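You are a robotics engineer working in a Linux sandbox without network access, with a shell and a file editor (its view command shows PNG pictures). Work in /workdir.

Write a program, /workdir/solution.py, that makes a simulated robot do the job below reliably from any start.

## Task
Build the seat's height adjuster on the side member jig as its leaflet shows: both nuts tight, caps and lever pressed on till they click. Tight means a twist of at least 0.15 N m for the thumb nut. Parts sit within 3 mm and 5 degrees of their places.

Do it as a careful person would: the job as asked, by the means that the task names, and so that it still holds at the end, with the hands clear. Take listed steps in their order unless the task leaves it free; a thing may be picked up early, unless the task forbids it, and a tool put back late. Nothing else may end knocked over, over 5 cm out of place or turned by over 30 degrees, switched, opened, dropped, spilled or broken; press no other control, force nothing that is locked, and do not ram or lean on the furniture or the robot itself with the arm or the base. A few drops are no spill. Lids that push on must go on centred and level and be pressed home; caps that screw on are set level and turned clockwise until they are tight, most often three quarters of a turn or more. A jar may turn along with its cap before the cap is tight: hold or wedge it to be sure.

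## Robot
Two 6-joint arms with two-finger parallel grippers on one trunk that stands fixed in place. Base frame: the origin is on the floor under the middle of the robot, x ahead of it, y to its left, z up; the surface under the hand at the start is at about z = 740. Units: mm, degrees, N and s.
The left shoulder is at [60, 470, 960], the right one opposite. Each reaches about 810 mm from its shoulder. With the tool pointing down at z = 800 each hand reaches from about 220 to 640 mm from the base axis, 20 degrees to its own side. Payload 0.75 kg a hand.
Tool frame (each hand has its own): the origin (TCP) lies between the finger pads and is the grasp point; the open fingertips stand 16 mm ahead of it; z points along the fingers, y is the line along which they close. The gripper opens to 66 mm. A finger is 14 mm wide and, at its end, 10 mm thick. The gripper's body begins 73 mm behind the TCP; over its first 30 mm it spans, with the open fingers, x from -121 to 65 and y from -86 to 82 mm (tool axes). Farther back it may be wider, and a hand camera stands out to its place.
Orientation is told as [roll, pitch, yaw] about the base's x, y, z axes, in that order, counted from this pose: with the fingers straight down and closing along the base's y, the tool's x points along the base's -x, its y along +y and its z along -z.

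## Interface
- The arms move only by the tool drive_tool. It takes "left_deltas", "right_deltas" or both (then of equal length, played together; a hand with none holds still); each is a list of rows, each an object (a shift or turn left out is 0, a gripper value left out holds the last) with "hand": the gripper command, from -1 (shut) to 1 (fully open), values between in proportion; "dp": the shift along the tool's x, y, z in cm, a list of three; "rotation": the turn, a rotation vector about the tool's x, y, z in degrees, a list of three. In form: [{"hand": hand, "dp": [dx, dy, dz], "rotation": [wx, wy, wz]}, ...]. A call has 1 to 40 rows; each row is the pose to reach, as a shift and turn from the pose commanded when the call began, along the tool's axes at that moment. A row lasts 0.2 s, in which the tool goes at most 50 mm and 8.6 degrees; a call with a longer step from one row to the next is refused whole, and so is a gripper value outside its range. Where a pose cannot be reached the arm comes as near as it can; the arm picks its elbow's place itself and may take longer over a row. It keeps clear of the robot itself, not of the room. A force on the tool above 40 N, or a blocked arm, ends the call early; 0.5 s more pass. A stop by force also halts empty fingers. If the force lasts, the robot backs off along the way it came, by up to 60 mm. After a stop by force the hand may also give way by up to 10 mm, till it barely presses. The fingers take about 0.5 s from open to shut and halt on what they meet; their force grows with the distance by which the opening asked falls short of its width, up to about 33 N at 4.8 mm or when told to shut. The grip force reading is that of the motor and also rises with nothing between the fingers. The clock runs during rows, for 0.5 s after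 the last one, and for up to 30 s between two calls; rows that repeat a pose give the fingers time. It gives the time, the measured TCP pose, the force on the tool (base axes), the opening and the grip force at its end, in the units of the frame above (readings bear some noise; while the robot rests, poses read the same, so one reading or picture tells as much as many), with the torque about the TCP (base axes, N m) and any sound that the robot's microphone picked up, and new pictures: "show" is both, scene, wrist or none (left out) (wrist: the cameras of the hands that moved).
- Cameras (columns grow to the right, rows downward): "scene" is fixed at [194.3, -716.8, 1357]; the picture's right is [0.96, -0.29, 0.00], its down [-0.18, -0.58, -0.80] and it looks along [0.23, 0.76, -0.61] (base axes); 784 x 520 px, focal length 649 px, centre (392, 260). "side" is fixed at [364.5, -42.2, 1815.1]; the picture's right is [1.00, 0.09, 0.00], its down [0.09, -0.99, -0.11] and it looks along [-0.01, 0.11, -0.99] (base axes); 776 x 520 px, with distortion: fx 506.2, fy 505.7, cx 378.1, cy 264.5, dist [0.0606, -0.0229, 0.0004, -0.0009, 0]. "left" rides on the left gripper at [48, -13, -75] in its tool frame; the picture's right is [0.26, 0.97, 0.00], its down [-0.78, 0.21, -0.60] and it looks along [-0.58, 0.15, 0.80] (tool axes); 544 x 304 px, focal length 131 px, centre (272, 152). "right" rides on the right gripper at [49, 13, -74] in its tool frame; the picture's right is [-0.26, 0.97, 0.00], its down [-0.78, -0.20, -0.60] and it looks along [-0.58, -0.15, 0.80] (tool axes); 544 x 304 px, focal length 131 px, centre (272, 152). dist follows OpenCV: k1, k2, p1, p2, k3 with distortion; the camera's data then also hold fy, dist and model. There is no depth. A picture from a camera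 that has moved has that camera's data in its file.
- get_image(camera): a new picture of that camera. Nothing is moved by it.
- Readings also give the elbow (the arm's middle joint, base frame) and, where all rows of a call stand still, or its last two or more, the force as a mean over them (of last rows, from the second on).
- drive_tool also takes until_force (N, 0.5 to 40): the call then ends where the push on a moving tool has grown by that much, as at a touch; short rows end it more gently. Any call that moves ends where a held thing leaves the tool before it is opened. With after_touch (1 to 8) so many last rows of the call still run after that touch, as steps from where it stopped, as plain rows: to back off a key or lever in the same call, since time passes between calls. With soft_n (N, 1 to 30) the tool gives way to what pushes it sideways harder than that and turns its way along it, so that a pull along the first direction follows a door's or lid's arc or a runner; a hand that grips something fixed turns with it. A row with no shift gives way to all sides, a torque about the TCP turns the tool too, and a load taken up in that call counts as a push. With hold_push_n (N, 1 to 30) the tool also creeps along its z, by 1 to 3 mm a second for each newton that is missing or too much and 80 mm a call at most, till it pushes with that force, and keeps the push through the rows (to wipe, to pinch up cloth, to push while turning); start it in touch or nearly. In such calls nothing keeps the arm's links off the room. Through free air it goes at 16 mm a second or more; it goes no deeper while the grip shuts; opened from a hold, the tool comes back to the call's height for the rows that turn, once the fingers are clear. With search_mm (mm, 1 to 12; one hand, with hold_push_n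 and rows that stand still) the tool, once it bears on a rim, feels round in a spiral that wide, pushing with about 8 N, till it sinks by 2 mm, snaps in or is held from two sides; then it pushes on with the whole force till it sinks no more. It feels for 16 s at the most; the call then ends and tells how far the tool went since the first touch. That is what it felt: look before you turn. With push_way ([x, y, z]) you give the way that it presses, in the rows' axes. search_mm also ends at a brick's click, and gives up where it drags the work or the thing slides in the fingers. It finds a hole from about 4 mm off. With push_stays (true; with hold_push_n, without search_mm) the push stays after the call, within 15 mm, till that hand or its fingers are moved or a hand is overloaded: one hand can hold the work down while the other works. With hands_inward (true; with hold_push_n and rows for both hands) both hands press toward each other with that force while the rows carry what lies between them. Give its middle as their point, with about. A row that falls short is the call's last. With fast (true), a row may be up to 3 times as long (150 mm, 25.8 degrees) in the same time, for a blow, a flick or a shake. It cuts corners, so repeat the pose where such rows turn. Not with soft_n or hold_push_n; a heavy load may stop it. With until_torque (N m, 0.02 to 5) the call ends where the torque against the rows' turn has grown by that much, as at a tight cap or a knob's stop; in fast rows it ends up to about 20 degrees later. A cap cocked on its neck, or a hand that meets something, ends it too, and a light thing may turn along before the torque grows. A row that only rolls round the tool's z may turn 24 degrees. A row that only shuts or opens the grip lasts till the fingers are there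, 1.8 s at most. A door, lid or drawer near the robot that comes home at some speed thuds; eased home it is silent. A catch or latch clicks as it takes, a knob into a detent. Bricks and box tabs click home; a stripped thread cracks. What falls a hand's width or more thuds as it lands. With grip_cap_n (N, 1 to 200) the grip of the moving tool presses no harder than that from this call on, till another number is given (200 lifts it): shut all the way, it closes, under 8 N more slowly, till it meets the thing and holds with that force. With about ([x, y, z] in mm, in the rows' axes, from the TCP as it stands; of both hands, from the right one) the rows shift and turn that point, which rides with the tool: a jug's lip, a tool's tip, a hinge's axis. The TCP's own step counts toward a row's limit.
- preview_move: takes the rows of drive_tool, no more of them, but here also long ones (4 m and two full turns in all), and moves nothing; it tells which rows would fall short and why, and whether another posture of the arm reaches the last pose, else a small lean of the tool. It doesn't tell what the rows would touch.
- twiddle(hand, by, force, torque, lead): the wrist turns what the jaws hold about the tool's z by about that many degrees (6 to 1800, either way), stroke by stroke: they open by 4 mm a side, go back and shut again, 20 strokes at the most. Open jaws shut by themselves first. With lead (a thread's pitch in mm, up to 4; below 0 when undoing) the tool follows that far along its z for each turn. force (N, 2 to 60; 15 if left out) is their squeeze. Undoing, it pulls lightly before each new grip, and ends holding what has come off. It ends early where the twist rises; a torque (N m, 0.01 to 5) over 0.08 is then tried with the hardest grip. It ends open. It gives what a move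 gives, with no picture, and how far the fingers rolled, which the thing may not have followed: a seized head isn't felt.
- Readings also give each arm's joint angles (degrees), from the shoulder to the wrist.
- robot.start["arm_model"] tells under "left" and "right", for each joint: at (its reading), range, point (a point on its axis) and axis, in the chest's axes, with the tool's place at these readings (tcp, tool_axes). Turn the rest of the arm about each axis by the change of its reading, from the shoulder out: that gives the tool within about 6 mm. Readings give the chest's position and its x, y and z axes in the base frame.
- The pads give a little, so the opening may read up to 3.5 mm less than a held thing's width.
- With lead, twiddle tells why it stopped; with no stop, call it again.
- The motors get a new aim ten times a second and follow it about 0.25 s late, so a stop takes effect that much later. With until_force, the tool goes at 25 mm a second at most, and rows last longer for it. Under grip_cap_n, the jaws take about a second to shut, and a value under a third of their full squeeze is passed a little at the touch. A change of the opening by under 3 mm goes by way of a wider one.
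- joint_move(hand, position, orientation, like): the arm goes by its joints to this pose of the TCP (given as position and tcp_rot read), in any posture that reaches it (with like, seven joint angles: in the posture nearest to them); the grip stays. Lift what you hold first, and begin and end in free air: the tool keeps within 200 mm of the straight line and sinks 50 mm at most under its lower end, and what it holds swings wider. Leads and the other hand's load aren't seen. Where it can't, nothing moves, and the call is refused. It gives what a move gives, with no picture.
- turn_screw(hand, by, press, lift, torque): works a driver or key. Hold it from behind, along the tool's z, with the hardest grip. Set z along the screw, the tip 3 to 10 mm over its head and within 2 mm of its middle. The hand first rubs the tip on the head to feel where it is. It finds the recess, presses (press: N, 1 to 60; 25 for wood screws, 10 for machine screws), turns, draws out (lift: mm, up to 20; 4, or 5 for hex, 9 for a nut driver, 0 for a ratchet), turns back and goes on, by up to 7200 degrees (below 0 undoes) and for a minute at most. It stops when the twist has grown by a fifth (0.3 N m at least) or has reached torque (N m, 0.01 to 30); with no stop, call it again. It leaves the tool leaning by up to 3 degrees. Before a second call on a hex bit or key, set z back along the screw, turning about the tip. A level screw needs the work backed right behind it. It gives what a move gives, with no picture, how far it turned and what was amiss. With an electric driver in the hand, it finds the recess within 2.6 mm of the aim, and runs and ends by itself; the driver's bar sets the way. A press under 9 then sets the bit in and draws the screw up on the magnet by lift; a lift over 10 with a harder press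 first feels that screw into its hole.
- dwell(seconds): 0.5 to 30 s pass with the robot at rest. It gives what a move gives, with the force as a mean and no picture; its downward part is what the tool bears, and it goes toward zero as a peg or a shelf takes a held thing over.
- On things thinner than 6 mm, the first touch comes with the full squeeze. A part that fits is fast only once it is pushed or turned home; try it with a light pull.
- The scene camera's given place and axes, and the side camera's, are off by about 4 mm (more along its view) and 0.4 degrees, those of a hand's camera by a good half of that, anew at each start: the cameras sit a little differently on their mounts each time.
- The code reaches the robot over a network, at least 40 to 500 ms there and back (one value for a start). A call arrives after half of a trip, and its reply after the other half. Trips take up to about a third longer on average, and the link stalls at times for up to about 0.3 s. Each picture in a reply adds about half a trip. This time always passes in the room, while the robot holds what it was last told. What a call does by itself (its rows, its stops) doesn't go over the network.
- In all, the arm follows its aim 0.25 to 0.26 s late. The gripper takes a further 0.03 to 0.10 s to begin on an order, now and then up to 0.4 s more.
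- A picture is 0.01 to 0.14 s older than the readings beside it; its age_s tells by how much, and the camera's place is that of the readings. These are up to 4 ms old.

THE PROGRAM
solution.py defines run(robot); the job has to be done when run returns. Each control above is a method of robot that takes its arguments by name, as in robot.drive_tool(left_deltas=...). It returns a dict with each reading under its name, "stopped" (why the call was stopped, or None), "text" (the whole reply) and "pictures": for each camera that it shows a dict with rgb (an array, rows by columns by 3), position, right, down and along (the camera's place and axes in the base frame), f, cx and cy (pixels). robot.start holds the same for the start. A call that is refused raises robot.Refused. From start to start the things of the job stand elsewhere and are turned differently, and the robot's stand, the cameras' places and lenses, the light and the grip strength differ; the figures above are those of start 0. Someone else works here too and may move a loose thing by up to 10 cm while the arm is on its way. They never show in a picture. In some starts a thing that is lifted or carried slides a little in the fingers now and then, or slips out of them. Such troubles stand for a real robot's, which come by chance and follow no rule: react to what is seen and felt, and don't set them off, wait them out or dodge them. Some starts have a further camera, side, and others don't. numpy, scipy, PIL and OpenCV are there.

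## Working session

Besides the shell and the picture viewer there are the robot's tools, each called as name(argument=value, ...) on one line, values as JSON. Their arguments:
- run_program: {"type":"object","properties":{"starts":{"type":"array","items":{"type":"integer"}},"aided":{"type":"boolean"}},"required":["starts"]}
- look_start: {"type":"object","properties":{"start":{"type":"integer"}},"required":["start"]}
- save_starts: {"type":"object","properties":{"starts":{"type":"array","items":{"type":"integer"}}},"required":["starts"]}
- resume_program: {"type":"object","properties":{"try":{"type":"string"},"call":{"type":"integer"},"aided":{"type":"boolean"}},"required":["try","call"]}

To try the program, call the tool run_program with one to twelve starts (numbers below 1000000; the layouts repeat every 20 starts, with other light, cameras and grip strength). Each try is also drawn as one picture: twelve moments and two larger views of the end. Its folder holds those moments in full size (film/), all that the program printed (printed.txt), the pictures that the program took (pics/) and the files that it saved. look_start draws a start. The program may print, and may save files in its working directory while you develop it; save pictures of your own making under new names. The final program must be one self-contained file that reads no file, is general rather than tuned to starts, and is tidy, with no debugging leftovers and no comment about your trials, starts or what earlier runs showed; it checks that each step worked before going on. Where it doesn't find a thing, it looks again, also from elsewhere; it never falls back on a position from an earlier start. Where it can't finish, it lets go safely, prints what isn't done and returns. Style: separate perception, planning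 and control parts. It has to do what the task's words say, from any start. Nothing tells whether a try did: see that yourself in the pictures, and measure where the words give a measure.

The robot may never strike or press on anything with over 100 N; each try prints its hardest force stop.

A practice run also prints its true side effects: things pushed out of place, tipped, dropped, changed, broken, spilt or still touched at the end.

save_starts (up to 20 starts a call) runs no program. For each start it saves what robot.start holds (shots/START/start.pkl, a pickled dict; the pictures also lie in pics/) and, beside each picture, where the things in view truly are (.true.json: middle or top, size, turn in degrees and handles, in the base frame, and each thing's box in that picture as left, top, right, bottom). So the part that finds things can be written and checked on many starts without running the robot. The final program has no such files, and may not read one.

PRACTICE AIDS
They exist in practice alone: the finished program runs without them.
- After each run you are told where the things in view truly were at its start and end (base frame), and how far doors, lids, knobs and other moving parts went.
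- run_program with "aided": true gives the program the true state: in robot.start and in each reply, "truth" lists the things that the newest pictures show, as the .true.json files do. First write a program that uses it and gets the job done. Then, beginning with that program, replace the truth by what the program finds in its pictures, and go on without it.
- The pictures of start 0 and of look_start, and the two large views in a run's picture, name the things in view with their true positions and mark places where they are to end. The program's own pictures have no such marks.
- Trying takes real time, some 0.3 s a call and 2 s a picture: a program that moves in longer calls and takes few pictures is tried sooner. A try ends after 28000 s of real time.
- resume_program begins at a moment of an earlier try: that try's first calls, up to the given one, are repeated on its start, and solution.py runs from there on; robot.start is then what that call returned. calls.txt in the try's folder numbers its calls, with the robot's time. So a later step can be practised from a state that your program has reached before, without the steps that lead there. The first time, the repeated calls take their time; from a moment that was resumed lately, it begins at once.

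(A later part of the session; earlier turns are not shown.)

```bash
cd /workdir && cat src/s5_control.py src/s6_survey.py
```

```text
# ======================================================================================
# Control
# ======================================================================================

class Rig:
    """The robot, its latest readings and what is known of its errors."""

    def __init__(self, robot):
        self.robot, self.reply, self.clicked = robot, robot.start, False
        kinematics = {side: Kinematics(robot.start, side) for side in SIDES}
        self.calibration = Calibration(robot.start, kinematics)
        self.arms = {side: Arm(self, side, kinematics[side]) for side in SIDES}
        self.active = self.arms[SIDES[0]]

    def call(self, control, **arguments):
        try:
            self.reply = getattr(self.robot, control)(**arguments)
        except self.robot.Refused as refusal:
            raise Trouble(f"{control} was refused: {refusal}") from refusal
        self.listen(self.reply)
        return self.reply

    def picture(self, side):
        reply = self.robot.get_image(camera=side)
        self.listen(reply)
        return reply["pictures"][side]

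    def listen(self, reply):
        sounds = str(reply.get("heard", ""))
        self.clicked = "snap" in sounds or "click" in sounds or self.clicked and "pop" not in sounds

    def use(self, side):
        """Gives one arm the room over the table."""
        for arm in self.arms.values():
            if arm.side != side and not arm.parked:
                arm.park()
        self.active = self.arms[side]
        self.active.parked = False
        return self.active


class Arm:
    """Moves one soft arm.

    Friction lets a joint rest anywhere in a band round its aim, so an aim lies ahead of its
    goal by half that band. `command` is the pose last commanded, or None where the robot has
    changed it.
    """
    ROW_SHIFT, ROW_TURN, ROW_ROLL, MOST_ROWS = 45.0, 8 * DEG, 22 * DEG, 40
    GENTLE, FIRM = 9, 200

    def __init__(self, rig, side, kinematics):
        self.rig, self.side, self.kinematics = rig, side, kinematics
        self.calibration = rig.calibration
        self.sign = 1 if side == "left" else -1
        self.command, self.opening, self.parked = None, 66, False
        self.lens = carry(inverse(read_pose(rig.reply, side)), rig.reply["pictures"][side]["position"])

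    # ---- readings

    @property
    def joints(self):
        return self.kinematics.joints(read_pose(self.rig.reply, self.side))

    @property
    def tool(self):
        return self.calibration.tool(self.side, self.joints)

    @property
    def gap(self):
        return self.rig.reply[self.side + "_finger_gap"]

    @property
    def holding(self):
        return self.gap > 3 and self.opening == 0

    @property
    def force(self):
        return np.array(self.rig.reply[self.side + "_wrist_force"])

    @property
    def twist(self):
        """The torque against a clockwise roll of the tool, in N m."""
        return -self.tool[:3, 2] @ self.rig.reply[self.side + "_ft_torque"]

    def look(self):
        """A view taken with the arm at rest."""
        for _ in range(4):
            picture = self.rig.picture(self.side)
            lens = carry(read_pose(self.rig.reply, self.side), self.lens)
            note('   drift', np.linalg.norm(picture["position"] - lens))
            if np.linalg.norm(picture["position"] - lens) < 1:
                break
            self.rig.call("dwell", seconds=0.6)
        view = View(picture, self.side, self.joints, self.gap)
        mount = self.calibration.mount(self.side)
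        view.cover_fingers(mount)
        view.camera = self.tool @ mount
        return view

    # ---- friction

    def aim(self, joints, lean):
        """The aim under which the arm rests at these joints, leaning from -1 to 1 in each band."""
        load = self.kinematics.leverage(joints)[0]
        droop = np.array([0, 0.2 - 1.65 * load, -0.35, 0, 0, 0])
        band = np.array([0.16, 0.45 + 0.75 * load, 0.4, 0.12, 0.16, 0.19])
        return joints + (droop + lean * band) * DEG

    @property
    def lean(self):
        if self.command is None:
            return np.zeros(6)
        middle = self.aim(self.joints, 0)
        return (self.kinematics.joints(self.command) - middle) / (self.aim(self.joints, 1) - middle)

    # ---- commands

    def row(self, twist=np.zeros(6), gap=None):
        row = {"dp": (twist[:3] / 10).tolist(), "rotation": (twist[3:] / DEG).tolist()}
        if gap is not None:
            row["hand"], self.opening = float(np.clip(gap / 33 - 1, -1, 1)), gap
        return row

    def drive(self, rows, **options):
        reply = self.rig.call("drive_tool", **{self.side + "_deltas": rows}, **options)
        if reply["stopped"] or "hold_push_n" in options or "out of reach" in reply["text"]:
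            self.command = None
        return reply

    def send(self, aims, gap=None, **options):
        """Plays a list of joint aims; tells why it was stopped, if it was."""
        known = self.command is not None
        before = self.command if known else self.kinematics.tool(self.aim(self.joints, 0))
        poses, last = [], before
        for aim in aims:
            step = twist_between(last, self.kinematics.tool(aim))
            count = int(1 + max(np.linalg.norm(step[:3]) / self.ROW_SHIFT,
                                np.linalg.norm(step[3:]) / self.ROW_TURN))
            poses += [twisted(last, step * (k + 1) / count) for k in range(count)]
            last = poses[-1]
        for first in range(0, len(poses), self.MOST_ROWS):
            batch = poses[first:first + self.MOST_ROWS]
            rows = [self.row(twist_between(before, at), gap) for at in batch]
            stopped = self.drive(rows, **options)["stopped"]
            if stopped:
                return stopped
            before = batch[-1]
        self.command = last if known and self.command is not None else None
        return None

    def only_let_go(self, stopped):
        """Whether a stop says no more than that open fingers have parted from a thing."""
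        return bool(stopped) and self.opening > 0 and "left the tool" in stopped

    def check(self, stopped):
        if stopped:
            raise Trouble(f"the {self.side} arm was stopped: {stopped}")

    def set_command(self, aim):
        """Commands a near aim outright, which is more exact than rows and makes it known again."""
        tool = self.kinematics.tool(aim)
        angles = Rotation.from_matrix(tool[:3, :3] @ TOOL_DOWN).as_euler("xyz", degrees=True)
        try:
            reply = self.rig.call("joint_move", hand=self.side, position=tool[:3, 3].tolist(),
                                  orientation=angles.tolist(),
                                  like=list(self.rig.reply[self.side + "_joint angles"]))
        except Trouble:
            return self.send([aim])
        self.command = None if reply["stopped"] else tool
        return reply["stopped"]

    def aims_along(self, path):
        aims, lean, last = [], self.lean.clip(-1, 1), self.joints
        for joints in path:
            lean = np.clip(lean + (joints - last) / (0.1 * DEG), -1, 1)
            aims.append(self.aim(joints, lean))
            last = joints
        return aims + aims[-1:]

    def posture(self, tool):
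        """The readings for a true pose, or for one nearer by, so that the elbow stays bent."""
        joints = self.calibration.readings(self.side, within_reach(self.kinematics, tool, 605))
        return self.kinematics.joints(within_reach(self.kinematics, self.kinematics.tool(joints)))

    def move(self, *tools, gap=None, pace=36.0):
        """Goes through these true poses in free air, easing in and out of each."""
        for _ in range(2):
            path = [self.joints]
            for tool in tools:
                path += sweep(self.kinematics, path[-1], self.posture(tool), pace)
            aims = self.aims_along(path[1:])
            stopped = self.send(aims, gap)
            if not self.only_let_go(stopped):
                break
        self.check(stopped)
        if self.command is None:
            self.set_command(aims[-1])

    def way_to(self, tool):
        """The true poses that a move to this one passes, close together."""
        path = [self.joints] + sweep(self.kinematics, self.joints, self.posture(tool), 10)
        return np.array([self.calibration.tool(self.side, joints) for joints in path])

    @staticmethod
    def aloft(tool):
        """The pose at the height at which an empty hand travels."""
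        tips = carry(tool, (3, 0, FINGERTIP_Z))[2]
        return raised(tool, max(0, TRAVEL_Z - tips))

    def park(self):
        self.move(self.aloft(self.tool), hand_pose(350, 480 * self.sign, 950))
        self.parked = True

    def approach(self, tool, points, across, along, rise=7.0):
        """Comes down to a pose, again if need be, until these points of the tool are close enough."""
        offset = np.zeros(3)
        for attempt in range(10):
            goal = pose(offset) @ tool
            for step in (raised(goal, rise), goal):
                self.check(self.set_command(self.aims_along([self.posture(step)])[0]))
            misses = carry(tool, points) - carry(self.tool, points)
            miss, slack = misses.mean(0), 1 + 0.02 * attempt * (attempt + 3)
            note('   approach', attempt, miss, np.linalg.norm(misses[:, :2], axis=1).max())
            if (np.linalg.norm(misses[:, :2], axis=1).max() < across * slack
                    and abs(miss[2]) < along * slack):
                return
            offset = np.clip(offset + miss / min(attempt + 2.5, 4), -6, 6)
        raise Trouble(f"the {self.side} hand did not get to its place")

    def lower(self, depth):
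        """Goes on straight down; a joint that is under way keeps the lead of its aim."""
        start, lean = self.joints, self.lean
        step = self.calibration.readings(self.side, raised(self.tool, -depth)) - start
        way = np.sign(step) * (abs(step) > 0.1 * DEG)
        lean = np.where(way == 0, lean, way * np.clip(way * lean, 0.7, 1.5))
        if depth < 12:
            self.set_command(self.aim(start + step, lean))
        else:
            shares = np.linspace(0, 1, 2 + int(depth / 4))[1:]
            self.send([self.aim(start + share * step, lean) for share in (*shares, 1)])

    def push(self, force, rows=3, **options):
        """Presses straight down for a while."""
        way = (self.tool[2, :3] * -1).tolist()
        return self.drive([self.row()] * rows, hold_push_n=force, push_way=way, **options)

    def open(self, gap):
        self.drive([self.row(gap=gap)])

    def grip(self, force=FIRM):
        self.drive([self.row(gap=0)], grip_cap_n=force)

    def hold(self, tool):
        """Aims at a near pose, whatever its roll, for the arm to creep to while its wrist rolls.

        Half the friction is gone then.
        """
        joints = self.joints
        goal = np.r_[self.calibration.readings(self.side, tool)[:5], joints[5]]
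        aim = self.aim(goal, 0.5 * np.clip((goal - joints) / (0.15 * DEG), -1, 1))
        if self.command is None:
            self.set_command(aim)
        else:
            self.check(self.send([aim]))

    def roll_to(self, angle):
        """Turns the last joint alone."""
        for _ in range(2):
            way = np.eye(6)[5] * (angle - self.joints[5])
            shares = np.linspace(0, 1, 2 + int(abs(way[5]) / self.ROW_ROLL))[1:]
            if self.command is not None:
                self.command = twisted(self.command, way)
            stopped = self.drive([self.row(way * share) for share in shares])["stopped"]
            if not self.only_let_go(stopped):
                break
        self.check(stopped)


class Surveyor:
    """Takes the hand cameras round to calibrate the arms and to find the parts."""
    JIG_VIEWS = ((10, 60, 900, -20, 0), (-30, -20, 870, -75, 0), (-10, 40, 860, -50, 20),
                 (20, 60, 850, 50, 0))
    TABLE_VIEWS = ((330, 90, 930, 0), (330, 300, 930, 0), (530, 300, 940, 0), (520, 110, 930, 12))

    def __init__(self, rig, scene):
        self.rig, self.scene, self.calibration = rig, scene, rig.calibration

    def sight_jig(self, view, first=False):
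        """Adds what a view shows of the jig to the calibration."""
        expected, covariance = self.calibration.expect(view.side, view.joints)
        if first:
            fit = first_jig_fit(view, expected, covariance)
        else:
            into = inverse(view.camera)
            others = [(shape, into @ at) for shape, at in self.scene.things()[1:]]
            fit = view.fit(JIG, expected, covariance, (8, 6, 4, 3, 2, 1.5), others)
        good = fit.agreement > 0.7 and fit.seen > 100
        if good:
            self.calibration.add(view.side, view.joints, fit)
            view.camera = (self.calibration.tool(view.side, view.joints)
                           @ self.calibration.mount(view.side))
        return good

    def sight_fingers(self, view):
        expected, covariance = self.calibration.expect(view.side)
        fingers = Fingers(view.gap)
        fits = [view.fit(fingers, expected, covariance, (6, 4, 3, 2, 1.5),
                         first=twisted(expected, np.array([x, y, 0, 0, 0, 0.0])))
                for x in (0, -3, 3) for y in (0, -3, 3)]
        fit = max(fits, key=lambda each: each.agreement)
        if fit.agreement > 0.8:
            self.calibration.add(view.side, None, fit)
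        return fit.agreement > 0.8

    def calibrate(self, arm):
        """Finds the jig with one arm and looks at it from several sides."""
        for x, y, z in ((420, 70, 950), (380, -30, 970), (400, 170, 970), (440, 20, 1000)):
            arm.move(hand_pose(x, y * arm.sign, z, 15 * DEG * arm.sign), gap=66)
            view = arm.look()
            if self.sight_jig(view, first=True):
                break
        else:
            raise Trouble("the jig was not found")
        views = [view]
        for x, y, z, yaw, tilt in self.JIG_VIEWS:
            jig_x, jig_y, _ = self.calibration.jig[:3, 3]
            arm.move(hand_pose(jig_x + x, jig_y + y * arm.sign, z, yaw * DEG * arm.sign, tilt * DEG))
            views.append(arm.look())
            self.sight_jig(views[-1])
        if not sum(self.sight_fingers(view) for view in views[:3]):
            raise Trouble(f"the {arm.side} fingers were not recognised")
        return views

    def scan(self, arm, shift=(0, 0), yaw=0.0):
        """Looks over the arm's half of the table."""
        views, jig_y = [], self.calibration.jig[1, 3]
        for x, y, z, tilt in self.TABLE_VIEWS:
            arm.move(hand_pose(x + shift[0], jig_y + (y + shift[1]) * arm.sign, z,
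                               yaw * arm.sign, tilt * DEG), gap=66)
            views.append(arm.look())
            if abs(y) < 200:
                self.sight_jig(views[-1])
        return views

    def search(self, kind, near):
        """Looks for one more part of a kind: round a place first, then all over the table."""
        known = len(self.scene.loose_of(kind))

        def found(views, *readers):
            for reader in readers:
                for view in views:
                    reader(view)
                if len(self.scene.loose_of(kind)) > known:
                    return True
            return False

        def comb(view):
            self.scene.comb(kind, view)

        views, sides = [], sorted(SIDES, key=lambda side: np.linalg.norm(
            self.rig.arms[side].kinematics.shoulder - near))
        for x, y, yaw in ((-60, 0, 0), (-40, 70, -35), (-40, -70, 35), (40, 0, 0), (110, 0, 0)):
            arm = self.rig.use(sides[0])
            tool = hand_pose(np.clip(near[0] + x, 290, 560), near[1] + y, 870, yaw * DEG)
            arm.move(arm.aloft(arm.tool), tool, gap=66)
            views.append(arm.look())
            if found(views[-1:], self.scene.update):
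                return
        if found(views, comb):
            return
        for shift, yaw in (((0, 0), 0), ((-40, 90), 40 * DEG), ((30, -60), -30 * DEG)):
            for side in sides:
                if found(self.scan(self.rig.use(side), shift, yaw), self.scene.update, comb):
                    return
        raise Hopeless(f"a {kind.name} is missing")

    def survey(self):
        views = []
        for side in SIDES:
            arm = self.rig.use(side)
            views += self.calibrate(arm) + self.scan(arm)
        for view in views:
            view.camera = (self.calibration.tool(view.side, view.joints)
                           @ self.calibration.mount(view.side))
            self.scene.update(view)
```

```bash
cd /workdir && cat src/s7_hand.py
```

```text
@dataclass
class Load:
    """A part in a hand; `held` is its pose in the tool's frame."""
    arm: Arm
    part: Part
    leg: Leg
    held: np.ndarray

    @property
    def pose(self):
        return self.arm.tool @ self.held

    def height_over(self, goal):
        return self.pose[2, 3] - goal[2, 3]

    def tool_for(self, goal, height=0.0):
        return raised(goal, height) @ inverse(self.held)


class Handler:
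    """Picks parts up and sets them down, watching them with the hand's camera."""
    SLIDES = [pose(PINCH + (x, 0, z), turn((0, angle * DEG, 0))) @ pose(-PINCH)
              for x in (0, -4, 4) for z in (0, -4, 4, 8) for angle in (0, -7, 7, -14, 14, -22, 22)]

    def __init__(self, rig, scene):
        self.rig, self.scene, self.load = rig, scene, None

    def find(self, part, view):
        """Takes in a view from above; gives the part as it is known then."""
        self.scene.update(view)
        near = [each for each in self.scene.loose_of(part.kind)
                if np.linalg.norm((each.pose - part.pose)[:3, 3]) < 8]
        if not near:
            raise Trouble(f"the {part.kind.name} is not where it was")
        return self.recognise(near[0], view, part.kind, part.pose, FROM_ABOVE)

    def recognise(self, part, view, kind, before, postures):
        """Refits a part, and makes sure that it lies the way for which its grasp was planned."""
        if (part := self.scene.refit(part, view, postures)) is None:
            raise Trouble(f"the {kind.name} is not where it was")
        turned = wrapped(yaw_of(part.pose) - yaw_of(before))
        if kind.period:
            part.turn_by(level_pose(0, 0, 0, -kind.period * round(turned / kind.period)))
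        if part.kind is not kind or (kind.period and part.pose[:3, 0] @ before[:3, 0] < 0.95):
            raise Trouble(f"the {kind.name} does not lie as it seemed to")
        return part

    def confirm(self, part, view):
        if not self.scene.track(part, view):
            self.scene.loose.remove(part)
            raise Trouble(f"the {part.kind.name} is not where it was")

    def pick(self, part, leg):
        """Grips a part."""
        arm, hand = self.rig.use(leg.side), leg.picking
        opening = min(66, leg.width + Planner.PICK_PLAY)
        tool = part.pose @ hand
        overhead = pose(-30 * unit(tool[:3, 0] * (1, 1, 0))) @ tool
        arm.move(arm.aloft(arm.tool), arm.aloft(overhead), gap=66)
        part = self.find(part, arm.look())
        terrain = Terrain(self.scene, part)
        if np.isinf(terrain.crowding(raised(part.pose @ hand, 3), opening - 3)):
            raise Trouble(f"something has come in the way of the {part.kind.name}")
        askew = not part.kind.period and part.agreement < 0.8 and terrain.props_up(part)
        above = part.kind.shape.top - carry(hand, PINCH)[2] + 8
        arm.move(raised(part.pose @ hand, above + 12), raised(part.pose @ hand, above), gap=opening)
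        if part.kind in FROM_ASLANT:
            part = self.recognise(part, arm.look(), part.kind, part.pose, FROM_ASLANT)
        else:
            self.confirm(part, arm.look())
        arm.approach(part.pose @ hand, [PINCH], 1.5, 1.0)
        arm.grip(arm.FIRM if part.kind.period else arm.GENTLE)
        if arm.gap > leg.width + 1:
            arm.grip()
        if abs(arm.gap + 1.2 - leg.width) > 3.5:
            raise Trouble(f"the fingers missed the {part.kind.name}")
        closing = arm.tool[:3, 1]
        miss = (carry(arm.tool, PINCH) - carry(part.pose @ hand, PINCH)) @ closing
        part.pose = pose(miss * closing * (1, 1, 0)) @ part.pose
        leg.origin = part.pose
        part.turn_by(hand @ inverse(leg.placing))
        part.loosen((0.6, 0.6, 0.2), 1.5)
        self.confirm(part, arm.look())
        self.scene.vacate(part)
        self.load = Load(arm, part, leg, inverse(arm.tool) @ part.pose)
        if askew:
            raise Trouble(f"the {part.kind.name} seems to lie askew")
        return self.load

    def watch(self, load):
        """Sees how a part lies in the hand, where it may have slid; gives the view."""
        view, part, before = load.arm.look(), load.part, load.part.agreement
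        part.pose = load.pose
        part.loosen(0.3, 1.5)
        if not self.scene.track(part, view) or part.agreement < before - 0.15:
            guesses = [load.arm.tool @ slide @ load.held for slide in self.SLIDES]
            best = self.scene.best_fit(part.kind, guesses, view, 1.5, 3)
            note('SLID?', before, part.agreement, best.agreement, twist_between(load.pose, best.pose) / (1, 1, 1, DEG, DEG, DEG))
            if best.agreement > max(part.agreement + 0.12, 0.5):
                part.pose, part.doubt, part.agreement = best.pose, best.doubt, best.agreement
            elif part.agreement < 0.35:
                raise Trouble(f"the {part.kind.name} is not seen in the hand")
        load.held = inverse(load.arm.tool) @ part.pose
        return view

    def carry_over(self, load, hover):
        """Takes the load to a pose of the tool, no higher than is needed."""
        arm, kind = load.arm, load.part.kind
        underside = carry(load.held, kind.shape.points * (1, 1, 0) - (0, 0, kind.sag))
        points = np.vstack([underside, *hand_points(arm.gap)])
        way = arm.way_to(raised(hover, 8))
        corners = Terrain(self.scene).route(way, points, arm.kinematics.hand)
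        note('route', *[np.round(carry(each, PINCH) - (0, 0, TABLE_Z)) for each in corners])
        arm.move(corners[0], *corners, hover, pace=26)

    def let_go(self, load):
        load.arm.open(min(66, load.leg.width + Planner.PLACE_PLAY))
        self.load = None

    @staticmethod
    def withdraw(arm, part):
        arm.move(raised(arm.tool, part.kind.shape.top + 12), pace=15)

    def put_down(self, load):
        """Sets the load on its resting place, or lets it go just above if the fingers reach lower."""
        arm, part, leg = load.arm, load.part, load.leg
        goal = leg.rest @ leg.spin @ leg.tip
        tips = carry(load.tool_for(goal), hand_points(arm.gap)[0])[:, 2].min()
        goal = raised(goal, max(0, leg.rest[2, 3] + 1 - tips))
        self.carry_over(load, load.tool_for(goal, 12))
        with suppress(Trouble):
            self.watch(load)
        arm.move(load.tool_for(goal, 3), pace=8)
        arm.lower(load.height_over(goal) + 1)
        place, kind = load.pose @ inverse(leg.tip), leg.becomes or part.kind
        self.let_go(load)
        part = Part(kind, level_pose(*place[:2, 3], leg.rest[2, 3], yaw_of(place) * (kind.period > 0)))
        part.loosen((2, 2, 0.6), (0.1, 0.1, 3))
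        self.scene.loose.append(part)
        self.withdraw(arm, part)

    def free_hand(self, seat):
        """Empties and lifts the hand after trouble: a part stays on its seat, or is put down."""
        arm, load, self.load = self.rig.active, self.load, None
        if load and arm.holding and not seat.takes(load.pose, self.rig.calibration.jig, play=9):
            Planner(self.scene, load.part).nearest_rest(load.leg, arm.tool)
            self.put_down(load)
            return
        if arm.opening < arm.gap + 5:
            arm.open(min(66, arm.gap + 9))
        arm.move(raised(arm.tool, 25), arm.aloft(raised(arm.tool, 25)), pace=15)


class Fitter:
    """Mounts a part on one seat, and checks that it sits right and holds."""
    LEAD, STROKE, TIGHT, STEEPEST = 1.25, 150 * DEG, 0.21, 17 * DEG
    FEELERS = ((0, 0), (0, 0), (1.1, 0), (-1.1, 0), (0, 1.1), (0, -1.1), (0, 0), (2, 0), (-2, 0))

    def __init__(self, handler, seat):
        self.handler, self.rig, self.scene, self.seat = handler, handler.rig, handler.scene, seat
        self.rig.clicked, self.tight, self.turn_left = False, False, None
        self.stroke, self.visited = self.STROKE, False
        self.place = self.rig.calibration.jig @ seat.pose

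    @property
    def fast(self):
        return self.rig.clicked if self.seat.pressed else self.tight or self.seat.kind is not NUT

    def holds(self, at):
        return self.seat.takes(at, self.rig.calibration.jig)

    # ---- with the part in the hand

    def line_up(self, load, height, tolerance, aside=(0, 0)):
        """Brings the load's holes just over their pins, or a little aside; gives its goal as seen."""
        self.place = self.scene.jig_as_seen(self.handler.watch(load), load.part) @ self.seat.pose
        spin, period = yaw_of(inverse(self.place) @ load.pose), self.seat.kind.period
        goal = self.place @ level_pose(0, 0, 0, period * round(spin / period) if period else spin)
        note('miss', twist_between(goal, load.pose) / (1, 1, 1, DEG, DEG, DEG), 'held', load.held[:3, 3])
        tool = load.tool_for(goal, height + 2.5)
        load.arm.approach(pose(tool[:3, :2] @ aside * (1, 1, 0)) @ tool,
                          carry(load.held, self.seat.kind.holes), tolerance, 1.8)
        note('entry', (load.pose - goal)[:3, 3])
        return goal

    def sink(self, load, goal, height, enough):
        """Lowers the load toward a height over its goal; tells whether it got low enough."""
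        for _ in range(2):
            if load.height_over(goal) > enough and not self.rig.clicked:
                load.arm.lower(load.height_over(goal) - height)
        return self.rig.clicked or load.height_over(goal) <= enough

    def thread(self, load):
        """Lowers a part over its pins until it rests; feels round for them if it lands on top."""
        arm, seat, jammed = load.arm, self.seat, False
        entered = max(seat.entry - 2.5, (seat.entry + seat.rest) / 2)
        if not self.holds(load.pose):
            self.handler.carry_over(load, load.tool_for(self.place @ load.leg.spin, seat.clear + 9))
            if seat.clear > seat.entry:
                self.line_up(load, seat.clear, 1.5)
        if not seat.kind.period:
            arm.grip()
        for aside in self.FEELERS:
            goal = self.line_up(load, seat.entry, 0.65, aside)
            on = self.sink(load, goal, max(seat.entry - 6, seat.rest - 1.5), entered)
            note('in', (load.pose - goal)[:3, 3], arm.force)
            if on and self.holds(load.pose):
                self.sink(load, goal, seat.rest - 1.5, seat.rest + 1.2)
                note('down', (load.pose - goal)[:3, 3], arm.force, self.rig.clicked)
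                down = load.height_over(goal) < seat.rest + 4
                if self.rig.clicked or not seat.pressed or jammed or down and self.holds(load.pose):
                    return
                jammed = True
            arm.move(raised(arm.tool, seat.entry + 6 - load.height_over(goal)), pace=7)
        arm.move(raised(arm.tool, seat.clear - seat.entry + 5), pace=7)
        raise Trouble(f"the {seat.name} would not go on")

    def press(self, arm, *forces):
        """Presses down harder and harder, until there is a click."""
        for force in forces:
            if not self.rig.clicked:
                arm.push(force)
                note('push', force, carry(arm.tool, PINCH) - self.place[:3, 3], arm.force, self.rig.clicked)

    def screw(self, load):
        """Runs a nut down its stud, stroke by stroke, until the fingers slip on it.

        A tilted hand pries at the nut except near the roll with which it came, so the last
        strokes are short ones about that roll, and all are shorter after an interruption.
        """
        arm, tool, firm = load.arm, load.arm.tool, 0
        level, slant = arm.joints[5], np.linalg.norm(tool[:2, 2])
        tool = pose(self.place[:3, 3] - carry(tool, (0, 0, FINGERTIP_Z - 5)) + (0, 0, 5)) @ tool
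        note('span', np.linalg.norm(arm.kinematics.wrist(tool)), 'level', level / DEG, 'slant', slant / DEG, 'left', self.turn_left / DEG)
        stroke, self.stroke = self.stroke, max(40 * DEG, 0.6 * self.stroke)
        if self.turn_left > 2 * stroke and level < self.STROKE:
            arm.roll_to(min(level + stroke, self.STROKE))
            self.turn_left -= arm.joints[5] - level
        for _ in range(40):
            half = np.clip(self.turn_left / 2, 30 * DEG, stroke)
            middle = np.clip(level, half - self.STROKE, self.STROKE - half)
            arm.hold(raised(tool, max(2 + (25 if half > 35 * DEG else 19) * slant, 4,
                                      4 + self.LEAD * self.turn_left / (2 * np.pi))))
            self.handler.let_go(load)
            arm.roll_to(middle - half)
            note('  return', half / DEG, carry(arm.tool, PINCH) - self.place[:3, 3], arm.force)
            arm.grip()
            twists, near_end = [], self.turn_left < 90 * DEG
            self.turn_left -= 2 * half
            for share in (-0.25, 0.15, 0.55, 0.9) if near_end else (1,):
                arm.roll_to(middle + share * half)
                twists.append(arm.twist)
                if abs(arm.gap + 1.5 - load.leg.width) > 4:
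                    raise Trouble("the fingers slid off the nut")
            note('  twists', np.array(twists), arm.force)
            firm += near_end and np.mean(twists) > 0.6 * self.TIGHT
            if firm > 3 or firm > 1 and max(twists) > self.TIGHT:
                self.tight = True
                return
        raise Trouble("the nut did not get tight")

    def start_nut(self, load):
        """Screws a nut on; a steeply tilted hand only starts it, and leaves it for a new grasp."""
        arm, per_mm = load.arm, 2 * np.pi / self.LEAD
        if self.holds(load.pose):
            if self.turn_left is None:
                self.turn_left = per_mm * max(0, load.height_over(self.place) - 1.5)
            arm.grip()
            arm.push(8)
            return self.screw(load)
        self.thread(load)
        self.turn_left = per_mm * (self.seat.rest - 0.3)
        if np.linalg.norm(arm.tool[:2, 2]) < self.STEEPEST:
            return self.screw(load)
        arm.roll_to(arm.joints[5] + 40 * DEG)
        self.turn_left -= 40 * DEG
        return None

    def fit(self, load):
        """Mounts a part that is in the hand, and draws the hand away."""
        self.visited = True
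        if self.seat.kind is NUT:
            self.start_nut(load)
        else:
            self.thread(load)
        if self.seat.pressed:
            self.press(load.arm, 10, 15)
        self.handler.let_go(load)
        self.handler.withdraw(load.arm, load.part)

    # ---- with the hand empty

    def look_at_seat(self, ahead):
        """Looks down at the seat from the arm's own side, with it so far ahead of the camera."""
        arm, (x, y, z) = self.rig.active, self.place[:3, 3]
        way = unit((self.place[:3, 3] - arm.kinematics.shoulder) * (1, 1, 0))
        tool = hand_pose(x, y, z + 45, np.arctan2(way[1], way[0]))
        arm.move(arm.aloft(arm.tool), arm.aloft(pose((48 - ahead) * way) @ tool), gap=66)
        return arm.look()

    def part_in(self, view, thorough):
        """The part as this view shows it on the seat, or None; and whether it sits right."""
        seat, kind = self.seat, self.seat.kind
        place = self.scene.jig_as_seen(view) @ seat.pose if thorough else self.place
        guesses = [place]
        if thorough:
            guesses += [raised(place, height) for height in np.arange(3, seat.clear + 1, 3)]
        if thorough and seat.kind.stored:
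            guesses += [raised(place, abs(lift) / 2) @ pose(axes=turn((0, lift / 100, 0)))
                        for lift in (-14, -7, 7, 14)]
        part = self.scene.best_fit(kind, guesses, view, (1, 1, 2), 2, favour=0.06)
        misses = carry(part.pose, kind.holes) - carry(place, kind.holes)
        turned = np.linalg.norm(twist_between(place, part.pose)[3:])
        note('SEATED', seat.name, thorough, part.agreement, *misses, turned / DEG, self.rig.reply['t'])
        if part.agreement < (0.6 if thorough else 0.45) or not self.holds(part.pose):
            return None, False
        return part, np.linalg.norm(misses, axis=1).max() < 3.2 and turned < 5 * DEG

    def inspect(self, trusted):
        """Gives the part on the seat, or None, and whether it sits right.

        The view from where the hand is will do if the fitting went well, though not for a
        link, either end of which may have caught on its collar.
        """
        if trusted and not self.seat.kind.stored:
            part, right = self.part_in(self.rig.active.look(), thorough=False)
            if right:
                return part, True
        findings = [self.part_in(self.look_at_seat(ahead), thorough=True) for ahead in (70, 20)]
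        findings = [(part, right) for part, right in findings if part]
        return min(findings, key=lambda finding: finding[1], default=(None, False))

    def press_home(self, part):
        """Presses on a part with the fingertips, right over its pin."""
        leg = Planner(self.scene, part, part.kind.pushes).in_place()
        if np.isinf(leg.cost):
            return
        arm, tool = self.rig.use(leg.side), part.pose @ leg.picking
        arm.move(arm.aloft(arm.tool), arm.aloft(raised(tool, 16)), raised(tool, 12), gap=leg.width)
        arm.approach(raised(tool, 5), [PINCH], 1.2, 1.5)
        arm.lower(5)
        self.press(arm, 12, 18, 24, 27)
        self.handler.withdraw(arm, part)

    def settle(self, trusted):
        """Tells whether the seat is filled for good; a part that is only on it counts as loose."""
        part, right = self.inspect(trusted)
        if part and self.seat.pressed and not self.fast:
            self.press_home(part)
            part, right = self.inspect(trusted=False)
        if right and self.fast:
            part.pose = self.rig.calibration.jig @ self.seat.pose
            self.scene.mounted.append(part)
            return True
        if part:
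            self.scene.loose.append(part)
        return False
```

```bash
cd /workdir && cat src/s8_job.py; cat dev.py; cat x9.py; cat build.py; cat ed.py
```

```text
# ======================================================================================
# The job
# ======================================================================================

@dataclass
class Seat:
    """Where a part belongs in the jig's frame, and from how far above it is put there."""
    kind: Kind
    name: str
    pose: np.ndarray
    clear: float            # its foot is above the pins here
    entry: float = None     # the close fit begins here
    rest: float = 0.0       # it lies here before it is pressed or screwed home
    pressed: bool = False

    def __post_init__(self):
        self.entry = self.entry or self.clear

    def takes(self, at, jig, play=3.5):
        """Whether a part with this pose is on the seat's pins."""
        misses = carry(at, self.kind.holes) - carry(jig @ self.pose, self.kind.holes)[:, None]
        return ((np.linalg.norm(misses[..., :2], axis=2) < play)
                & (misses[..., 2] < self.clear)).any(0).all()


def link_seat(kind, name, first, second):
    (x, y), (dx, dy) = np.add(first, second) / 2, np.subtract(second, first)
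    return Seat(kind, name, level_pose(x, y, MEMBER_TOP + 2.3, np.arctan2(dy, dx)), 17.7, 7.7)


PINS = {"rear pivot": REAR_PIN, "front pivot": FRONT_PIN,
        "rear rail pin": REAR_RAIL_PIN, "front rail pin": FRONT_RAIL_PIN}
SHAFT = (30, -18)
BUSH_SEATS = [Seat(BUSH, f"bush on the {name}", level_pose(*PINS[name], MEMBER_TOP), 20)
              for name in ("rear pivot", "front pivot")]
LINK_SEATS = [link_seat(TOOTHED_LINK, "toothed link", REAR_PIN, REAR_RAIL_PIN),
              link_seat(FRONT_LINK, "front link", FRONT_PIN, FRONT_RAIL_PIN)]
CAP_SEATS = [Seat(CAP, f"cap on the {name}", level_pose(*pin, MEMBER_TOP + 10), 10, pressed=True)
             for name, pin in PINS.items()]
RATCHET_SEAT = Seat(RATCHET, "ratchet unit", level_pose(*SHAFT, MEMBER_TOP), 40)
NUT_SEATS = [Seat(NUT, f"nut on the {name} stud", level_pose(*stud, MEMBER_TOP + 29.7), 10.3, rest=7.4)
             for name, stud in zip(("far", "near"), STUDS)]
LEVER_SEAT = Seat(LEVER, "lever", level_pose(*SHAFT, MEMBER_TOP + 30, np.pi / 2), 10.7, pressed=True)
HUB_SEAT = Seat(HUB_CAP, "hub cap", level_pose(*SHAFT, MEMBER_TOP + 41.5), 3.5, pressed=True)
SEATS = [*BUSH_SEATS, *LINK_SEATS, *CAP_SEATS, RATCHET_SEAT, *NUT_SEATS, LEVER_SEAT, HUB_SEAT]


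class Job:
    """Fills the seats in the leaflet's order."""
    TRIES = 24

    def __init__(self, robot):
        self.rig = Rig(robot)
        self.scene = Scene(self.rig.calibration)
        self.surveyor = Surveyor(self.rig, self.scene)
        self.handler = Handler(self.rig, self.scene)
        self.to_do = list(SEATS)
        self.last_seen, self.failures = np.array([400, 0, TABLE_Z]), 0

    def lacks(self, kind):
        return len(self.scene.loose_of(kind)) < sum(seat.kind is kind for seat in self.to_do)

    def choose(self, seat):
        """The part that is easiest to take to a seat, and the first leg of its way."""
        jig, options = self.rig.calibration.jig, []
        for part in self.scene.loose_of(seat.kind):
            planner = Planner(self.scene, part, failures=self.failures)
            if part.kind.righted:
                options.append((part, planner.righting()))
            elif seat.takes(part.pose, jig):
                options = [(part, planner.in_place())]
                break
            else:
                options.append((part, planner.first_leg(jig @ seat.pose, seat.clear + 5)))
        part, leg = min(options, key=lambda option: option[1].cost)
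        if np.isinf(leg.cost):
            raise Trouble(f"no grasp takes the {seat.name} to its place")
        note(seat.name, leg.side, 'cost', leg.cost, 'tilt', np.arccos(-leg.picking[2, 2]) / DEG, leg.rest is not None, part.middle, 'w', leg.width, leg.becomes is not None)
        return part, leg

    def attempt(self, fitter):
        """One pick and place; tells whether the seat is filled after it."""
        seat = fitter.seat
        if self.lacks(seat.kind):
            self.surveyor.search(seat.kind, self.last_seen)
        part, leg = self.choose(seat)
        self.last_seen = part.middle
        load = self.handler.pick(part, leg)
        if leg.rest is not None:
            self.handler.put_down(load)
            return False
        fitter.fit(load)
        return fitter.settle(trusted=True)

    def recover(self, fitter):
        """Frees the hand after trouble; tells whether the seat is filled all the same."""
        if self.handler.load:
            self.last_seen = carry(self.rig.active.tool, PINCH)
        self.handler.free_hand(fitter.seat)
        return fitter.visited and self.lacks(fitter.seat.kind) and fitter.settle(trusted=False)

    def mount(self, seat):
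        fitter = Fitter(self.handler, seat)
        step, self.failures = self.attempt, 0
        for _ in range(self.TRIES):
            try:
                if step(fitter):
                    return
                step = self.attempt
            except Hopeless:
                raise
            except Trouble as trouble:
                print(f"{seat.name}: {trouble}")
                note('TROUBLE', trouble, self.rig.reply['t'])
                step, self.failures = self.recover, self.failures + 1
        raise Trouble(f"the {seat.name} was given up")

    def work(self):
        self.surveyor.survey()
        while self.to_do:
            self.mount(self.to_do[0])
            self.to_do.pop(0)

    def finish(self):
        """Lets go, takes the hands clear and tells how things stand."""
        if self.to_do:
            with suppress(Trouble):
                self.handler.free_hand(self.to_do[0])
        for arm in self.rig.arms.values():
            if not arm.parked:
                with suppress(Trouble):
                    arm.park()
        if self.to_do:
            print("Not done:", ", ".join(seat.name for seat in self.to_do))
        else:
            print("The height adjuster is built.")
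# ---- development hooks
import pickle as _pickle, time as _time
ALL=KINDS+(LYING_NUT,UPTURNED_NUT,HEELED_NUT)
def kind_no(k): return [each.shape for each in ALL].index(k.shape)
LOG=[];_T0=_time.time()
def note(*a):
    with open('notes.txt','a') as f: print(len(LOG),*[np.round(x,2) if isinstance(x,(np.ndarray,float,np.floating)) else x for x in a],file=f)
np.set_printoptions(precision=2,suppress=True,linewidth=200)
_call=Rig.call;NCALL=[0]
def _logged(self,control,**k):
    r=_call(self,control,**k);NCALL[0]+=1
    LOG.append(dict(kind='call',n=NCALL[0],control=control,args=k,reply={a:b for a,b in r.items() if a not in('pictures',)}));return r
Rig.call=_logged
_look=Arm.look
def _looked(self):
    v=_look(self);v.index=len(LOG)
    LOG.append(dict(kind='view',n=NCALL[0],side=self.side,picture=dict(rgb=v.rgb,f=v.focal,cx=v.centre[0]+.5,cy=v.centre[1]+.5),joints=v.joints,gap=v.gap,camera=v.camera,values=self.calibration.values.copy()));return v
Arm.look=_looked
_pic=Rig.picture
def _counted(self,side): NCALL[0]+=1;return _pic(self,side)
Rig.picture=_counted
def save(rig):
    st=dict(rig.robot.start);st['pictures']={k:{a:b for a,b in p.items() if a!='rgb'} for k,p in st.get('pictures',{}).items()}
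    for e in LOG:
        if e['kind']=='view' and e['picture']['rgb'].ndim==3: e['picture']=dict(e['picture'],rgb=cv2.imencode('.png',e['picture']['rgb'])[1].ravel())
    _pickle.dump(dict(log=LOG,start=st,values=rig.calibration.values,sightings=rig.calibration.sightings),open('log.pkl','wb'));note('wall',_time.time()-_T0,'t',rig.reply['t'])
_track=Scene.track
def _tracked(self,part,view,*a):
    p0=part.pose.copy();t=Part(part.kind,p0,1,part.doubt.copy());t.loosen(.3,.1);ag,sh,at,_=t.fit(view,self.things(part),*a);ok=_track(self,part,view,*a);d=twist_between(p0,at)
    LOG[view.index].setdefault('parts',[]).append((kind_no(part.kind),inverse(view.camera)@at))
    note('  track',view.index,part.kind.name,ok,ag,sh,d[:3],d[3:]/DEG,'z',at[2,3]-TABLE_Z,'gap',view.gap);return ok
Scene.track=_tracked
import base64 as _b64,zlib as _zl
def checkpoint(job,tag):
    C=job.rig.calibration;S=job.scene;pp=lambda L:[(kind_no(p.kind),p.pose,p.weight,p.doubt) for p in L]
    st=dict(call=NCALL[0],start={k:v for k,v in START[0].items() if k!='pictures'},pictures={h:{a:b for a,b in START[0]['pictures'][h].items() if a!='rgb'} for h in SIDES},active=job.rig.active.side,values=C.values,cov=C.covariance,sightings=C.sightings,loose=pp(S.loose),mounted=pp(S.mounted),table=np.packbits(S.table),pad=np.packbits(S.pad),arms={h:(a.command,a.parked) for h,a in job.rig.arms.items()})
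    open(f'ck_{tag}.txt','w').write(_b64.b64encode(_zl.compress(_pickle.dumps(st))).decode());note('CHECKPOINT',tag,'call',NCALL[0])
START=[None]
class _Resumed:
    def __init__(s,robot,start): s._r=robot;s.start=start
    def __getattr__(s,k): return getattr(s._r,k)
def make_job(robot):
    if 'STATE' not in globals(): START[0]=robot.start;return Job(robot)
    st=_pickle.loads(_zl.decompress(_b64.b64decode(STATE)));s0=START[0]=st['start']
    s0['pictures']=st['pictures']
    job=Job(_Resumed(robot,s0));job.rig.reply=robot.start if 'left_position' in robot.start else robot.dwell(seconds=.5)
    C=job.rig.calibration;S=job.scene;C.values,C.covariance,C.sightings=st['values'],st['cov'],st['sightings'];NCALL[0]=st['call']
    S.loose,S.mounted=[[Part(ALL[k],*r) for k,*r in st[n]] for n in('loose','mounted')]
    S.table,S.pad=[np.pad(u:=np.unpackbits(st[n]).reshape(S.table.shape[0],-1)>0,((0,0),(S.table.shape[1]-u.shape[1],0))) for n in('table','pad')]
    job.rig.active=job.rig.arms[st['active']]
    for h,a in job.rig.arms.items(): a.command,a.parked=st['arms'][h]
    return job
def extra(r): return [l for l in r['text'].split('\n') if not l.startswith(('t:','left_','right_','chest','left joints','right joints'))]
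def run(robot):
    job=make_job(robot)
    try:
        if 'STATE' not in globals(): job.surveyor.survey()
        del job.to_do[:len(job.scene.mounted)]
        while job.to_do:
            checkpoint(job,len(job.scene.mounted));job.mount(job.to_do[0]);job.to_do.pop(0)
    except Trouble as t: note('GAVE UP',t)
    finally:
        save(job.rig)
    job.finish()
import sys,glob
def core(upto='9'): return ''.join(open(f).read() for f in sorted(glob.glob('/workdir/src/s*.py')) if f.split('/')[-1][1]<=upto)
if __name__=='__main__':
    open('/workdir/core.py','w').write(core())
    open('/workdir/solution.py','w').write(core()+''.join('\n\n'+(f'STATE="{open(f).read()}"' if f.endswith('.txt') else open(f).read()) for f in sys.argv[1:]))
def sub(f,a,b,n=1):
    f='/workdir/src/'+f if f[0]=='s' and f[1].isdigit() else f
    s=open(f).read();assert s.count(a)>=1,(f,a);open(f,'w').write(s.replace(a,b) if n==0 else s.replace(a,b,n))
def cut(f,a,b,new):
    f='/workdir/src/'+f;s=open(f).read();i=s.index(a);j=s.index(b,i+1) if b else len(s);open(f,'w').write(s[:i]+new+s[j:])
```

```bash
cd /workdir && cat t52.py; echo ------; cat t53.py; echo -----; cat x15.py; echo ----; cat t10.py; echo ----; cat dv.py; cat nt.sh f.sh
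```

```text
from t10 import *
def scene(s):
    st=shot(s);K={h:Kinematics(st,h) for h in SIDES};C=Calibration(st,K);C.values[-4:-2]=J[s][:2];S=Scene(C)
    for t in truth(s):
        if t['name'] in KN: S.loose.append(Part(KN[t['name']],mypose(t)))
    x,y=np.moveaxis(S.places,2,0);S.table=(x>232)&(y<J[s][1]+450)&~((x>J[s][0]+285)&(abs(y-J[s][1]-60)<230))
    for p in S.loose:
        if p.kind.stored:S.table&=~(abs(S.local(p.pose)-(0,-8))<(90,45)).all(2)
    return S,C
def pick(P,at):
    best=(np.inf,)
    for h in SIDES:
        c=P.costs(h,at,P.ways,15,15)+P.way_prices[:,None]+P.prices/2;w,g=np.unravel_index(c.argmin(),c.shape)
        T=at@P.ways[w]@P.hands[g]
        best=min(best,(round(c.min(),1),h[0],tl(P.hands[g]),int(P.way_prices[w]*2),int(np.linalg.norm(P.calibration.kinematics[h].wrist(T)))))
    return best
if __name__=='__main__':
  for s in range(20):
    S,C=scene(s);p=S.loose_of(TOOTHED_LINK)[0];P=Planner(S,p,TOOTHED_LINK.grips);f=S.loose_of(FRONT_LINK)[0]
    print(s,p.pose[:2,3].round(),'jig',C.jig[:2,3].round(),'front',pick(Planner(S,f),f.pose),'sect',pick(Planner(S,p,TOOTHED_LINK.makeshifts),p.pose),'bar',*[pick(P,p.pose@level_pose(-22+dx,dy,0,a*DEG)@level_pose(22,0,0)) for dx,dy,a in((0,0,0),(0,-40,0),(-12,-35,20))])
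------
from dv import *
ims=[]
for run,i in (('035_start406',42),('035_start406',54),('034_start403',200),('034_start400',104)):
    d,C,V=getrun(run)
    if not ims or run!='035_start406':
        j=[k for k in V if any(a==5 for a,_ in V[k].e.get('parts',[]))][0];T=V[j].camera@V[j].e['parts'][0][1]
    ims.append(ortho(V[i],T,0,-130,110,-100,60,.45))
cv2.imwrite('v/a.png',np.vstack([np.hstack(ims[:2]),np.hstack(ims[2:])]))
-----
def cycle(job,grips,tag,rise=65):
    S,H=job.scene,job.handler;k=TOOTHED_LINK
    try:
        if not S.loose_of(k): job.surveyor.search(k,job.last_seen)
        p=S.loose_of(k)[0];job.last_seen=p.middle;leg=Planner(S,p,grips).in_place()
        if np.isinf(leg.cost): note('CYC',tag,'no grasp');return
        load=H.pick(p,leg);arm=load.arm;t0=arm.tool;h0=load.held.copy();foot=p.pose.copy()
        try: arm.move(raised(t0,rise),pace=26)
        except Trouble as t:
            note('CYC',tag,'OUT at',arm.tool[2,3]-t0[2,3],'tilt',np.arccos(-t0[2,2])/DEG);H.load=None;arm.open(50);arm.move(arm.aloft(arm.tool));return
        H.watch(load);note('CYC',tag,'held',twist_between(h0,load.held)/(1,1,1,DEG,DEG,DEG),'tilt',np.arccos(-t0[2,2])/DEG,arm.gap)
        arm.move(load.tool_for(foot,12),load.tool_for(foot,3),pace=15);arm.lower(load.height_over(foot)+1);H.let_go(load)
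        q=Part(k,level_pose(*load.pose[:2,3],foot[2,3],yaw_of(load.pose)));q.loosen((2,2,.6),(.1,.1,3));S.loose.append(q);H.withdraw(arm,q)
    except Hopeless: raise
    except Trouble as t: note('TROUBLE',t);H.free_hand(LINK_SEATS[0])
def run(robot):
    job=make_job(robot);S=job.scene;k=TOOTHED_LINK
    try:
        job.surveyor.survey()
        for _ in range(6): cycle(job,k.makeshifts,'sector')
        for _ in range(3):
            try:
                if not S.loose_of(k): job.surveyor.search(k,job.last_seen)
                p=S.loose_of(k)[0];P=Planner(S,p);leg=P.by_resting_place(job.rig.calibration.jig@LINK_SEATS[0].pose,22,99);job.handler.put_down(job.handler.pick(p,leg));break
            except Hopeless: raise
            except Trouble as t: note('TROUBLE',t);job.handler.free_hand(LINK_SEATS[0])
        for _ in range(6): cycle(job,k.grips,'bar')
    except Trouble as t: note('GAVE UP',t)
    finally: save(job.rig)
    job.to_do=[];job.finish()
----
from dv import *
import time
from lay import truth
J=pickle.load(open('jigs.pkl','rb'))
KN={k.name:k for k in KINDS}
def mypose(t):
    F=level_pose(*t['centre'][:2],t['foot_top_z'][0],t['yaw']*DEG)
    return F@{'toothed link':level_pose(9.5,17,0),'ratchet unit':level_pose(0,0,0,np.pi/2),'height lever':level_pose(54.5,0,0,np.pi)}.get(t['name'],np.eye(4)) if KN[t['name']].period else level_pose(*F[:3,3])
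def link(a,b,z): return level_pose(*(np.add(a,b)/2),z,np.arctan2(b[1]-a[1],b[0]-a[0]))
SEATS=[(BUSH,level_pose(*p,26),20) for p in(REAR_PIN,FRONT_PIN)]+[(TOOTHED_LINK,link(REAR_PIN,REAR_RAIL_PIN,28.3),18),(FRONT_LINK,link(FRONT_PIN,FRONT_RAIL_PIN,28.3),18)]+[(CAP,level_pose(*p,36),10) for p in(REAR_PIN,FRONT_PIN,REAR_RAIL_PIN,FRONT_RAIL_PIN)]+[(RATCHET,level_pose(30,-18,26),40)]+[(NUT,level_pose(*p,55),11) for p in STUDS]+[(LEVER,level_pose(30,-18,55,np.pi/2),12),(HUB_CAP,level_pose(30,-18,66),5)]
def tl(T): return int(round(np.degrees(np.arccos(-T[2,2]))))
if __name__=='__main__':
  for s in map(int,sys.argv[1:]) if sys.argv[1:] else range(20):
    st=shot(s);K={h:Kinematics(st,h) for h in SIDES};C=Calibration(st,K);C.values[-4:-2]=J[s][:2];S=Scene(C);t0=time.time()
    for t in truth(s):
        if t['name'] in KN: S.loose.append(Part(KN[t['name']],mypose(t)))
    x,y=np.moveaxis(S.places,2,0);S.table=(x>232)&(y<J[s][1]+450)&~((x>J[s][0]+285)&(abs(y-J[s][1]-60)<230))
    for p in S.loose:
        if p.kind.stored:S.table&=~(abs(S.local(p.pose)-(0,-8))<(90,45)).all(2)
    out=[];q5=180
    for k,seat,rise in SEATS:
        goal=C.jig@seat;cands=[p for p in S.loose if p.kind is k]
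        if not cands: out.append('?');continue
        p=min(cands,key=lambda p:np.linalg.norm(p.middle-goal[:3,3]));o=''
        for n in range(3):
            leg=Planner(S,p).first_leg(goal,rise+5)
            if not np.isfinite(leg.cost): o+='FAIL';S.vacate(p);break
            a=p.pose@leg.picking;dest=(goal if leg.rest is None else leg.rest)@leg.spin;b=dest@leg.placing;k_=K[leg.side]
            q=np.array(sweep(k_,*[k_.joints(within_reach(k_,raised(T,TRAVEL_Z-z))) for T,z in((a,p.pose[2,3]),(b,dest[2,3]))],30))/DEG;q5=min(q5,q[:,4].min())
            if abs(np.diff(q,axis=0)).max(initial=0)>12:o+='JUMP';print(q)
            o+=f'{leg.side[0]}{tl(a)}'+(f'/{tl(b)}' if tl(a)!=tl(b) else'')+('' if leg.rest is None else 'm' if dest[2,3]>750 else 't');S.vacate(p);p.pose=dest
            if leg.rest is None:break
            S.loose.append(p)
        p.pose=goal;S.mounted.append(p);out.append(k.name[:2]+':'+o)
    print(s,int(J[s][1]),*out,'q5 %d %.0fs'%(q5,time.time()-t0),flush=True)
----
# offline helpers
import build,pickle,sys
open('/workdir/core.py','w').write(build.core())
from core import *
from mont import mont
np.set_printoptions(precision=2,suppress=True,linewidth=200)
def shot(s): return pickle.load(open(f'/workdir/shots/{s}/start.pkl','rb'))
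def mkview(rep,h,K): return View(rep['pictures'][h],h,K[h].joints(read_pose(rep,h)),rep[h+'_finger_gap'])
def draw(v,items=(),s=3,crop=None,cover=False,gamma=1):
    im=(255*(v.rgb[:,:,::-1]/255.)**gamma).astype(np.uint8)
    if cover: im=im.copy(); im[v.covered>0,0]=150
    im=cv2.resize(im,None,fx=s,fy=s,interpolation=cv2.INTER_CUBIC)
    for i,(sh,at,*o) in enumerate(items):
        P=carry(at,sh.points[v.visible(sh,at,*o)])
        for u in v.pixels(P): cv2.circle(im,tuple(np.round(((u+.5)*s-.5)*16).astype(int).tolist()),14,[(0,255,255),(255,0,255),(255,255,0)][i%3],-1,cv2.LINE_AA,4)
    return im if crop is None else im[int(max(0,crop[1])*s):int(crop[3]*s),int(max(0,crop[0])*s):int(crop[2]*s)]
def getrun(name):
    d=pickle.load(open(f'/workdir/runs/{name}/log.pkl','rb'));st=d['start']
    K={h:Kinematics(st,h) for h in SIDES};C=Calibration(st,K);C.values=d['values'];C.sightings=d['sightings'];V={}
    for i,e in enumerate(d['log']):
        if e['kind']=='view':
            if e['picture']['rgb'].ndim==1: e['picture']['rgb']=cv2.imdecode(e['picture']['rgb'],1)
            v=View(e['picture'],e['side'],e['joints'],e['gap']);m=C.mount(v.side);v.cover_fingers(m);v.camera=C.tool(v.side,v.joints)@m;v.e=e;V[i]=v
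    return d,C,V
def around(v,p,r=60,s=4,items=(),gamma=.8):
    u=v.pixels(carry(inverse(v.camera),np.array([p],float)))[0];return draw(v,items,s,(u[0]-r,u[1]-r*.75,u[0]+r,u[1]+r*.75),gamma=gamma)
def refit(C,V,fingers=True):
    C.sightings=[];K=C.kinematics
    for h in SIDES:
        for v in [v for v in V.values() if v.side==h and v.gap>60][:3]:
            at,cov=C.expect(h);f=v.fit(Fingers(v.gap),at,cov,(8,6,4,3,2,1.5))
            if f.agreement>.85:C.sightings.append((h,None,f.pose,np.linalg.solve(np.eye(6)+f.information@C.wobble(h,f.pose),f.information),f.pull*0))
    fits=[]
    for v in V.values():
        at,cov=C.expect(v.side,v.joints);f=v.fit(JIG,at,C.wobble(v.side,at)*25,(3,2,1.5))
        if f.agreement>.7 and f.seen>60: fits.append((v,f))
    for v,f in fits:
        blur=np.eye(6)+f.information@C.wobble(v.side,f.pose);C.sightings.append((v.side,v.joints,f.pose,np.linalg.solve(blur,f.information),np.linalg.solve(blur,f.pull)))
    for _ in range(4): C.add(v.side,v.joints,Fit(f.pose))
    for v in V.values(): v.camera=C.tool(v.side,v.joints)@C.mount(v.side)
def ortho(v,T,z,x0,x1,y0,y1,res=.2,grid=10):
    x,y=np.meshgrid(np.arange(x0,x1,res),np.arange(y1,y0,-res));u=v.pixels(carry(inverse(v.camera)@T,np.dstack([x,y,0*x+z]))).astype(np.float32)
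    im=cv2.remap((255*(v.rgb[:,:,::-1]/255.)**.8).astype(np.uint8),u[...,0],u[...,1],cv2.INTER_CUBIC)
    for a in range(int(np.ceil(x0/grid))*grid,x1,grid):
        for b in range(int(np.ceil(y0/grid))*grid,y1,grid): cv2.circle(im,(int((a-x0)/res),int((y1-b)/res)),2 if a==0 or b==0 else 1,(0,0,255),-1)
    return im
grep -v "  track\|  jig\|CHECKPOINT\|  approach\|  drift" runs/$1/notes.txt | sed 's/; the commanded pose is now the measured one//g; s/stopped in row [0-9]* ([a-z]* hand)://g; s/  */ /g' | cut -c1-${2:-190}
grep -v "  jig\|CHECK\|  drift" runs/$1/notes.txt | awk -v a=$2 -v b=$3 '$1>=a && $1<=b' | sed 's/  */ /g; s/; the commanded pose.*//' | cut -c1-${4:-160}
```

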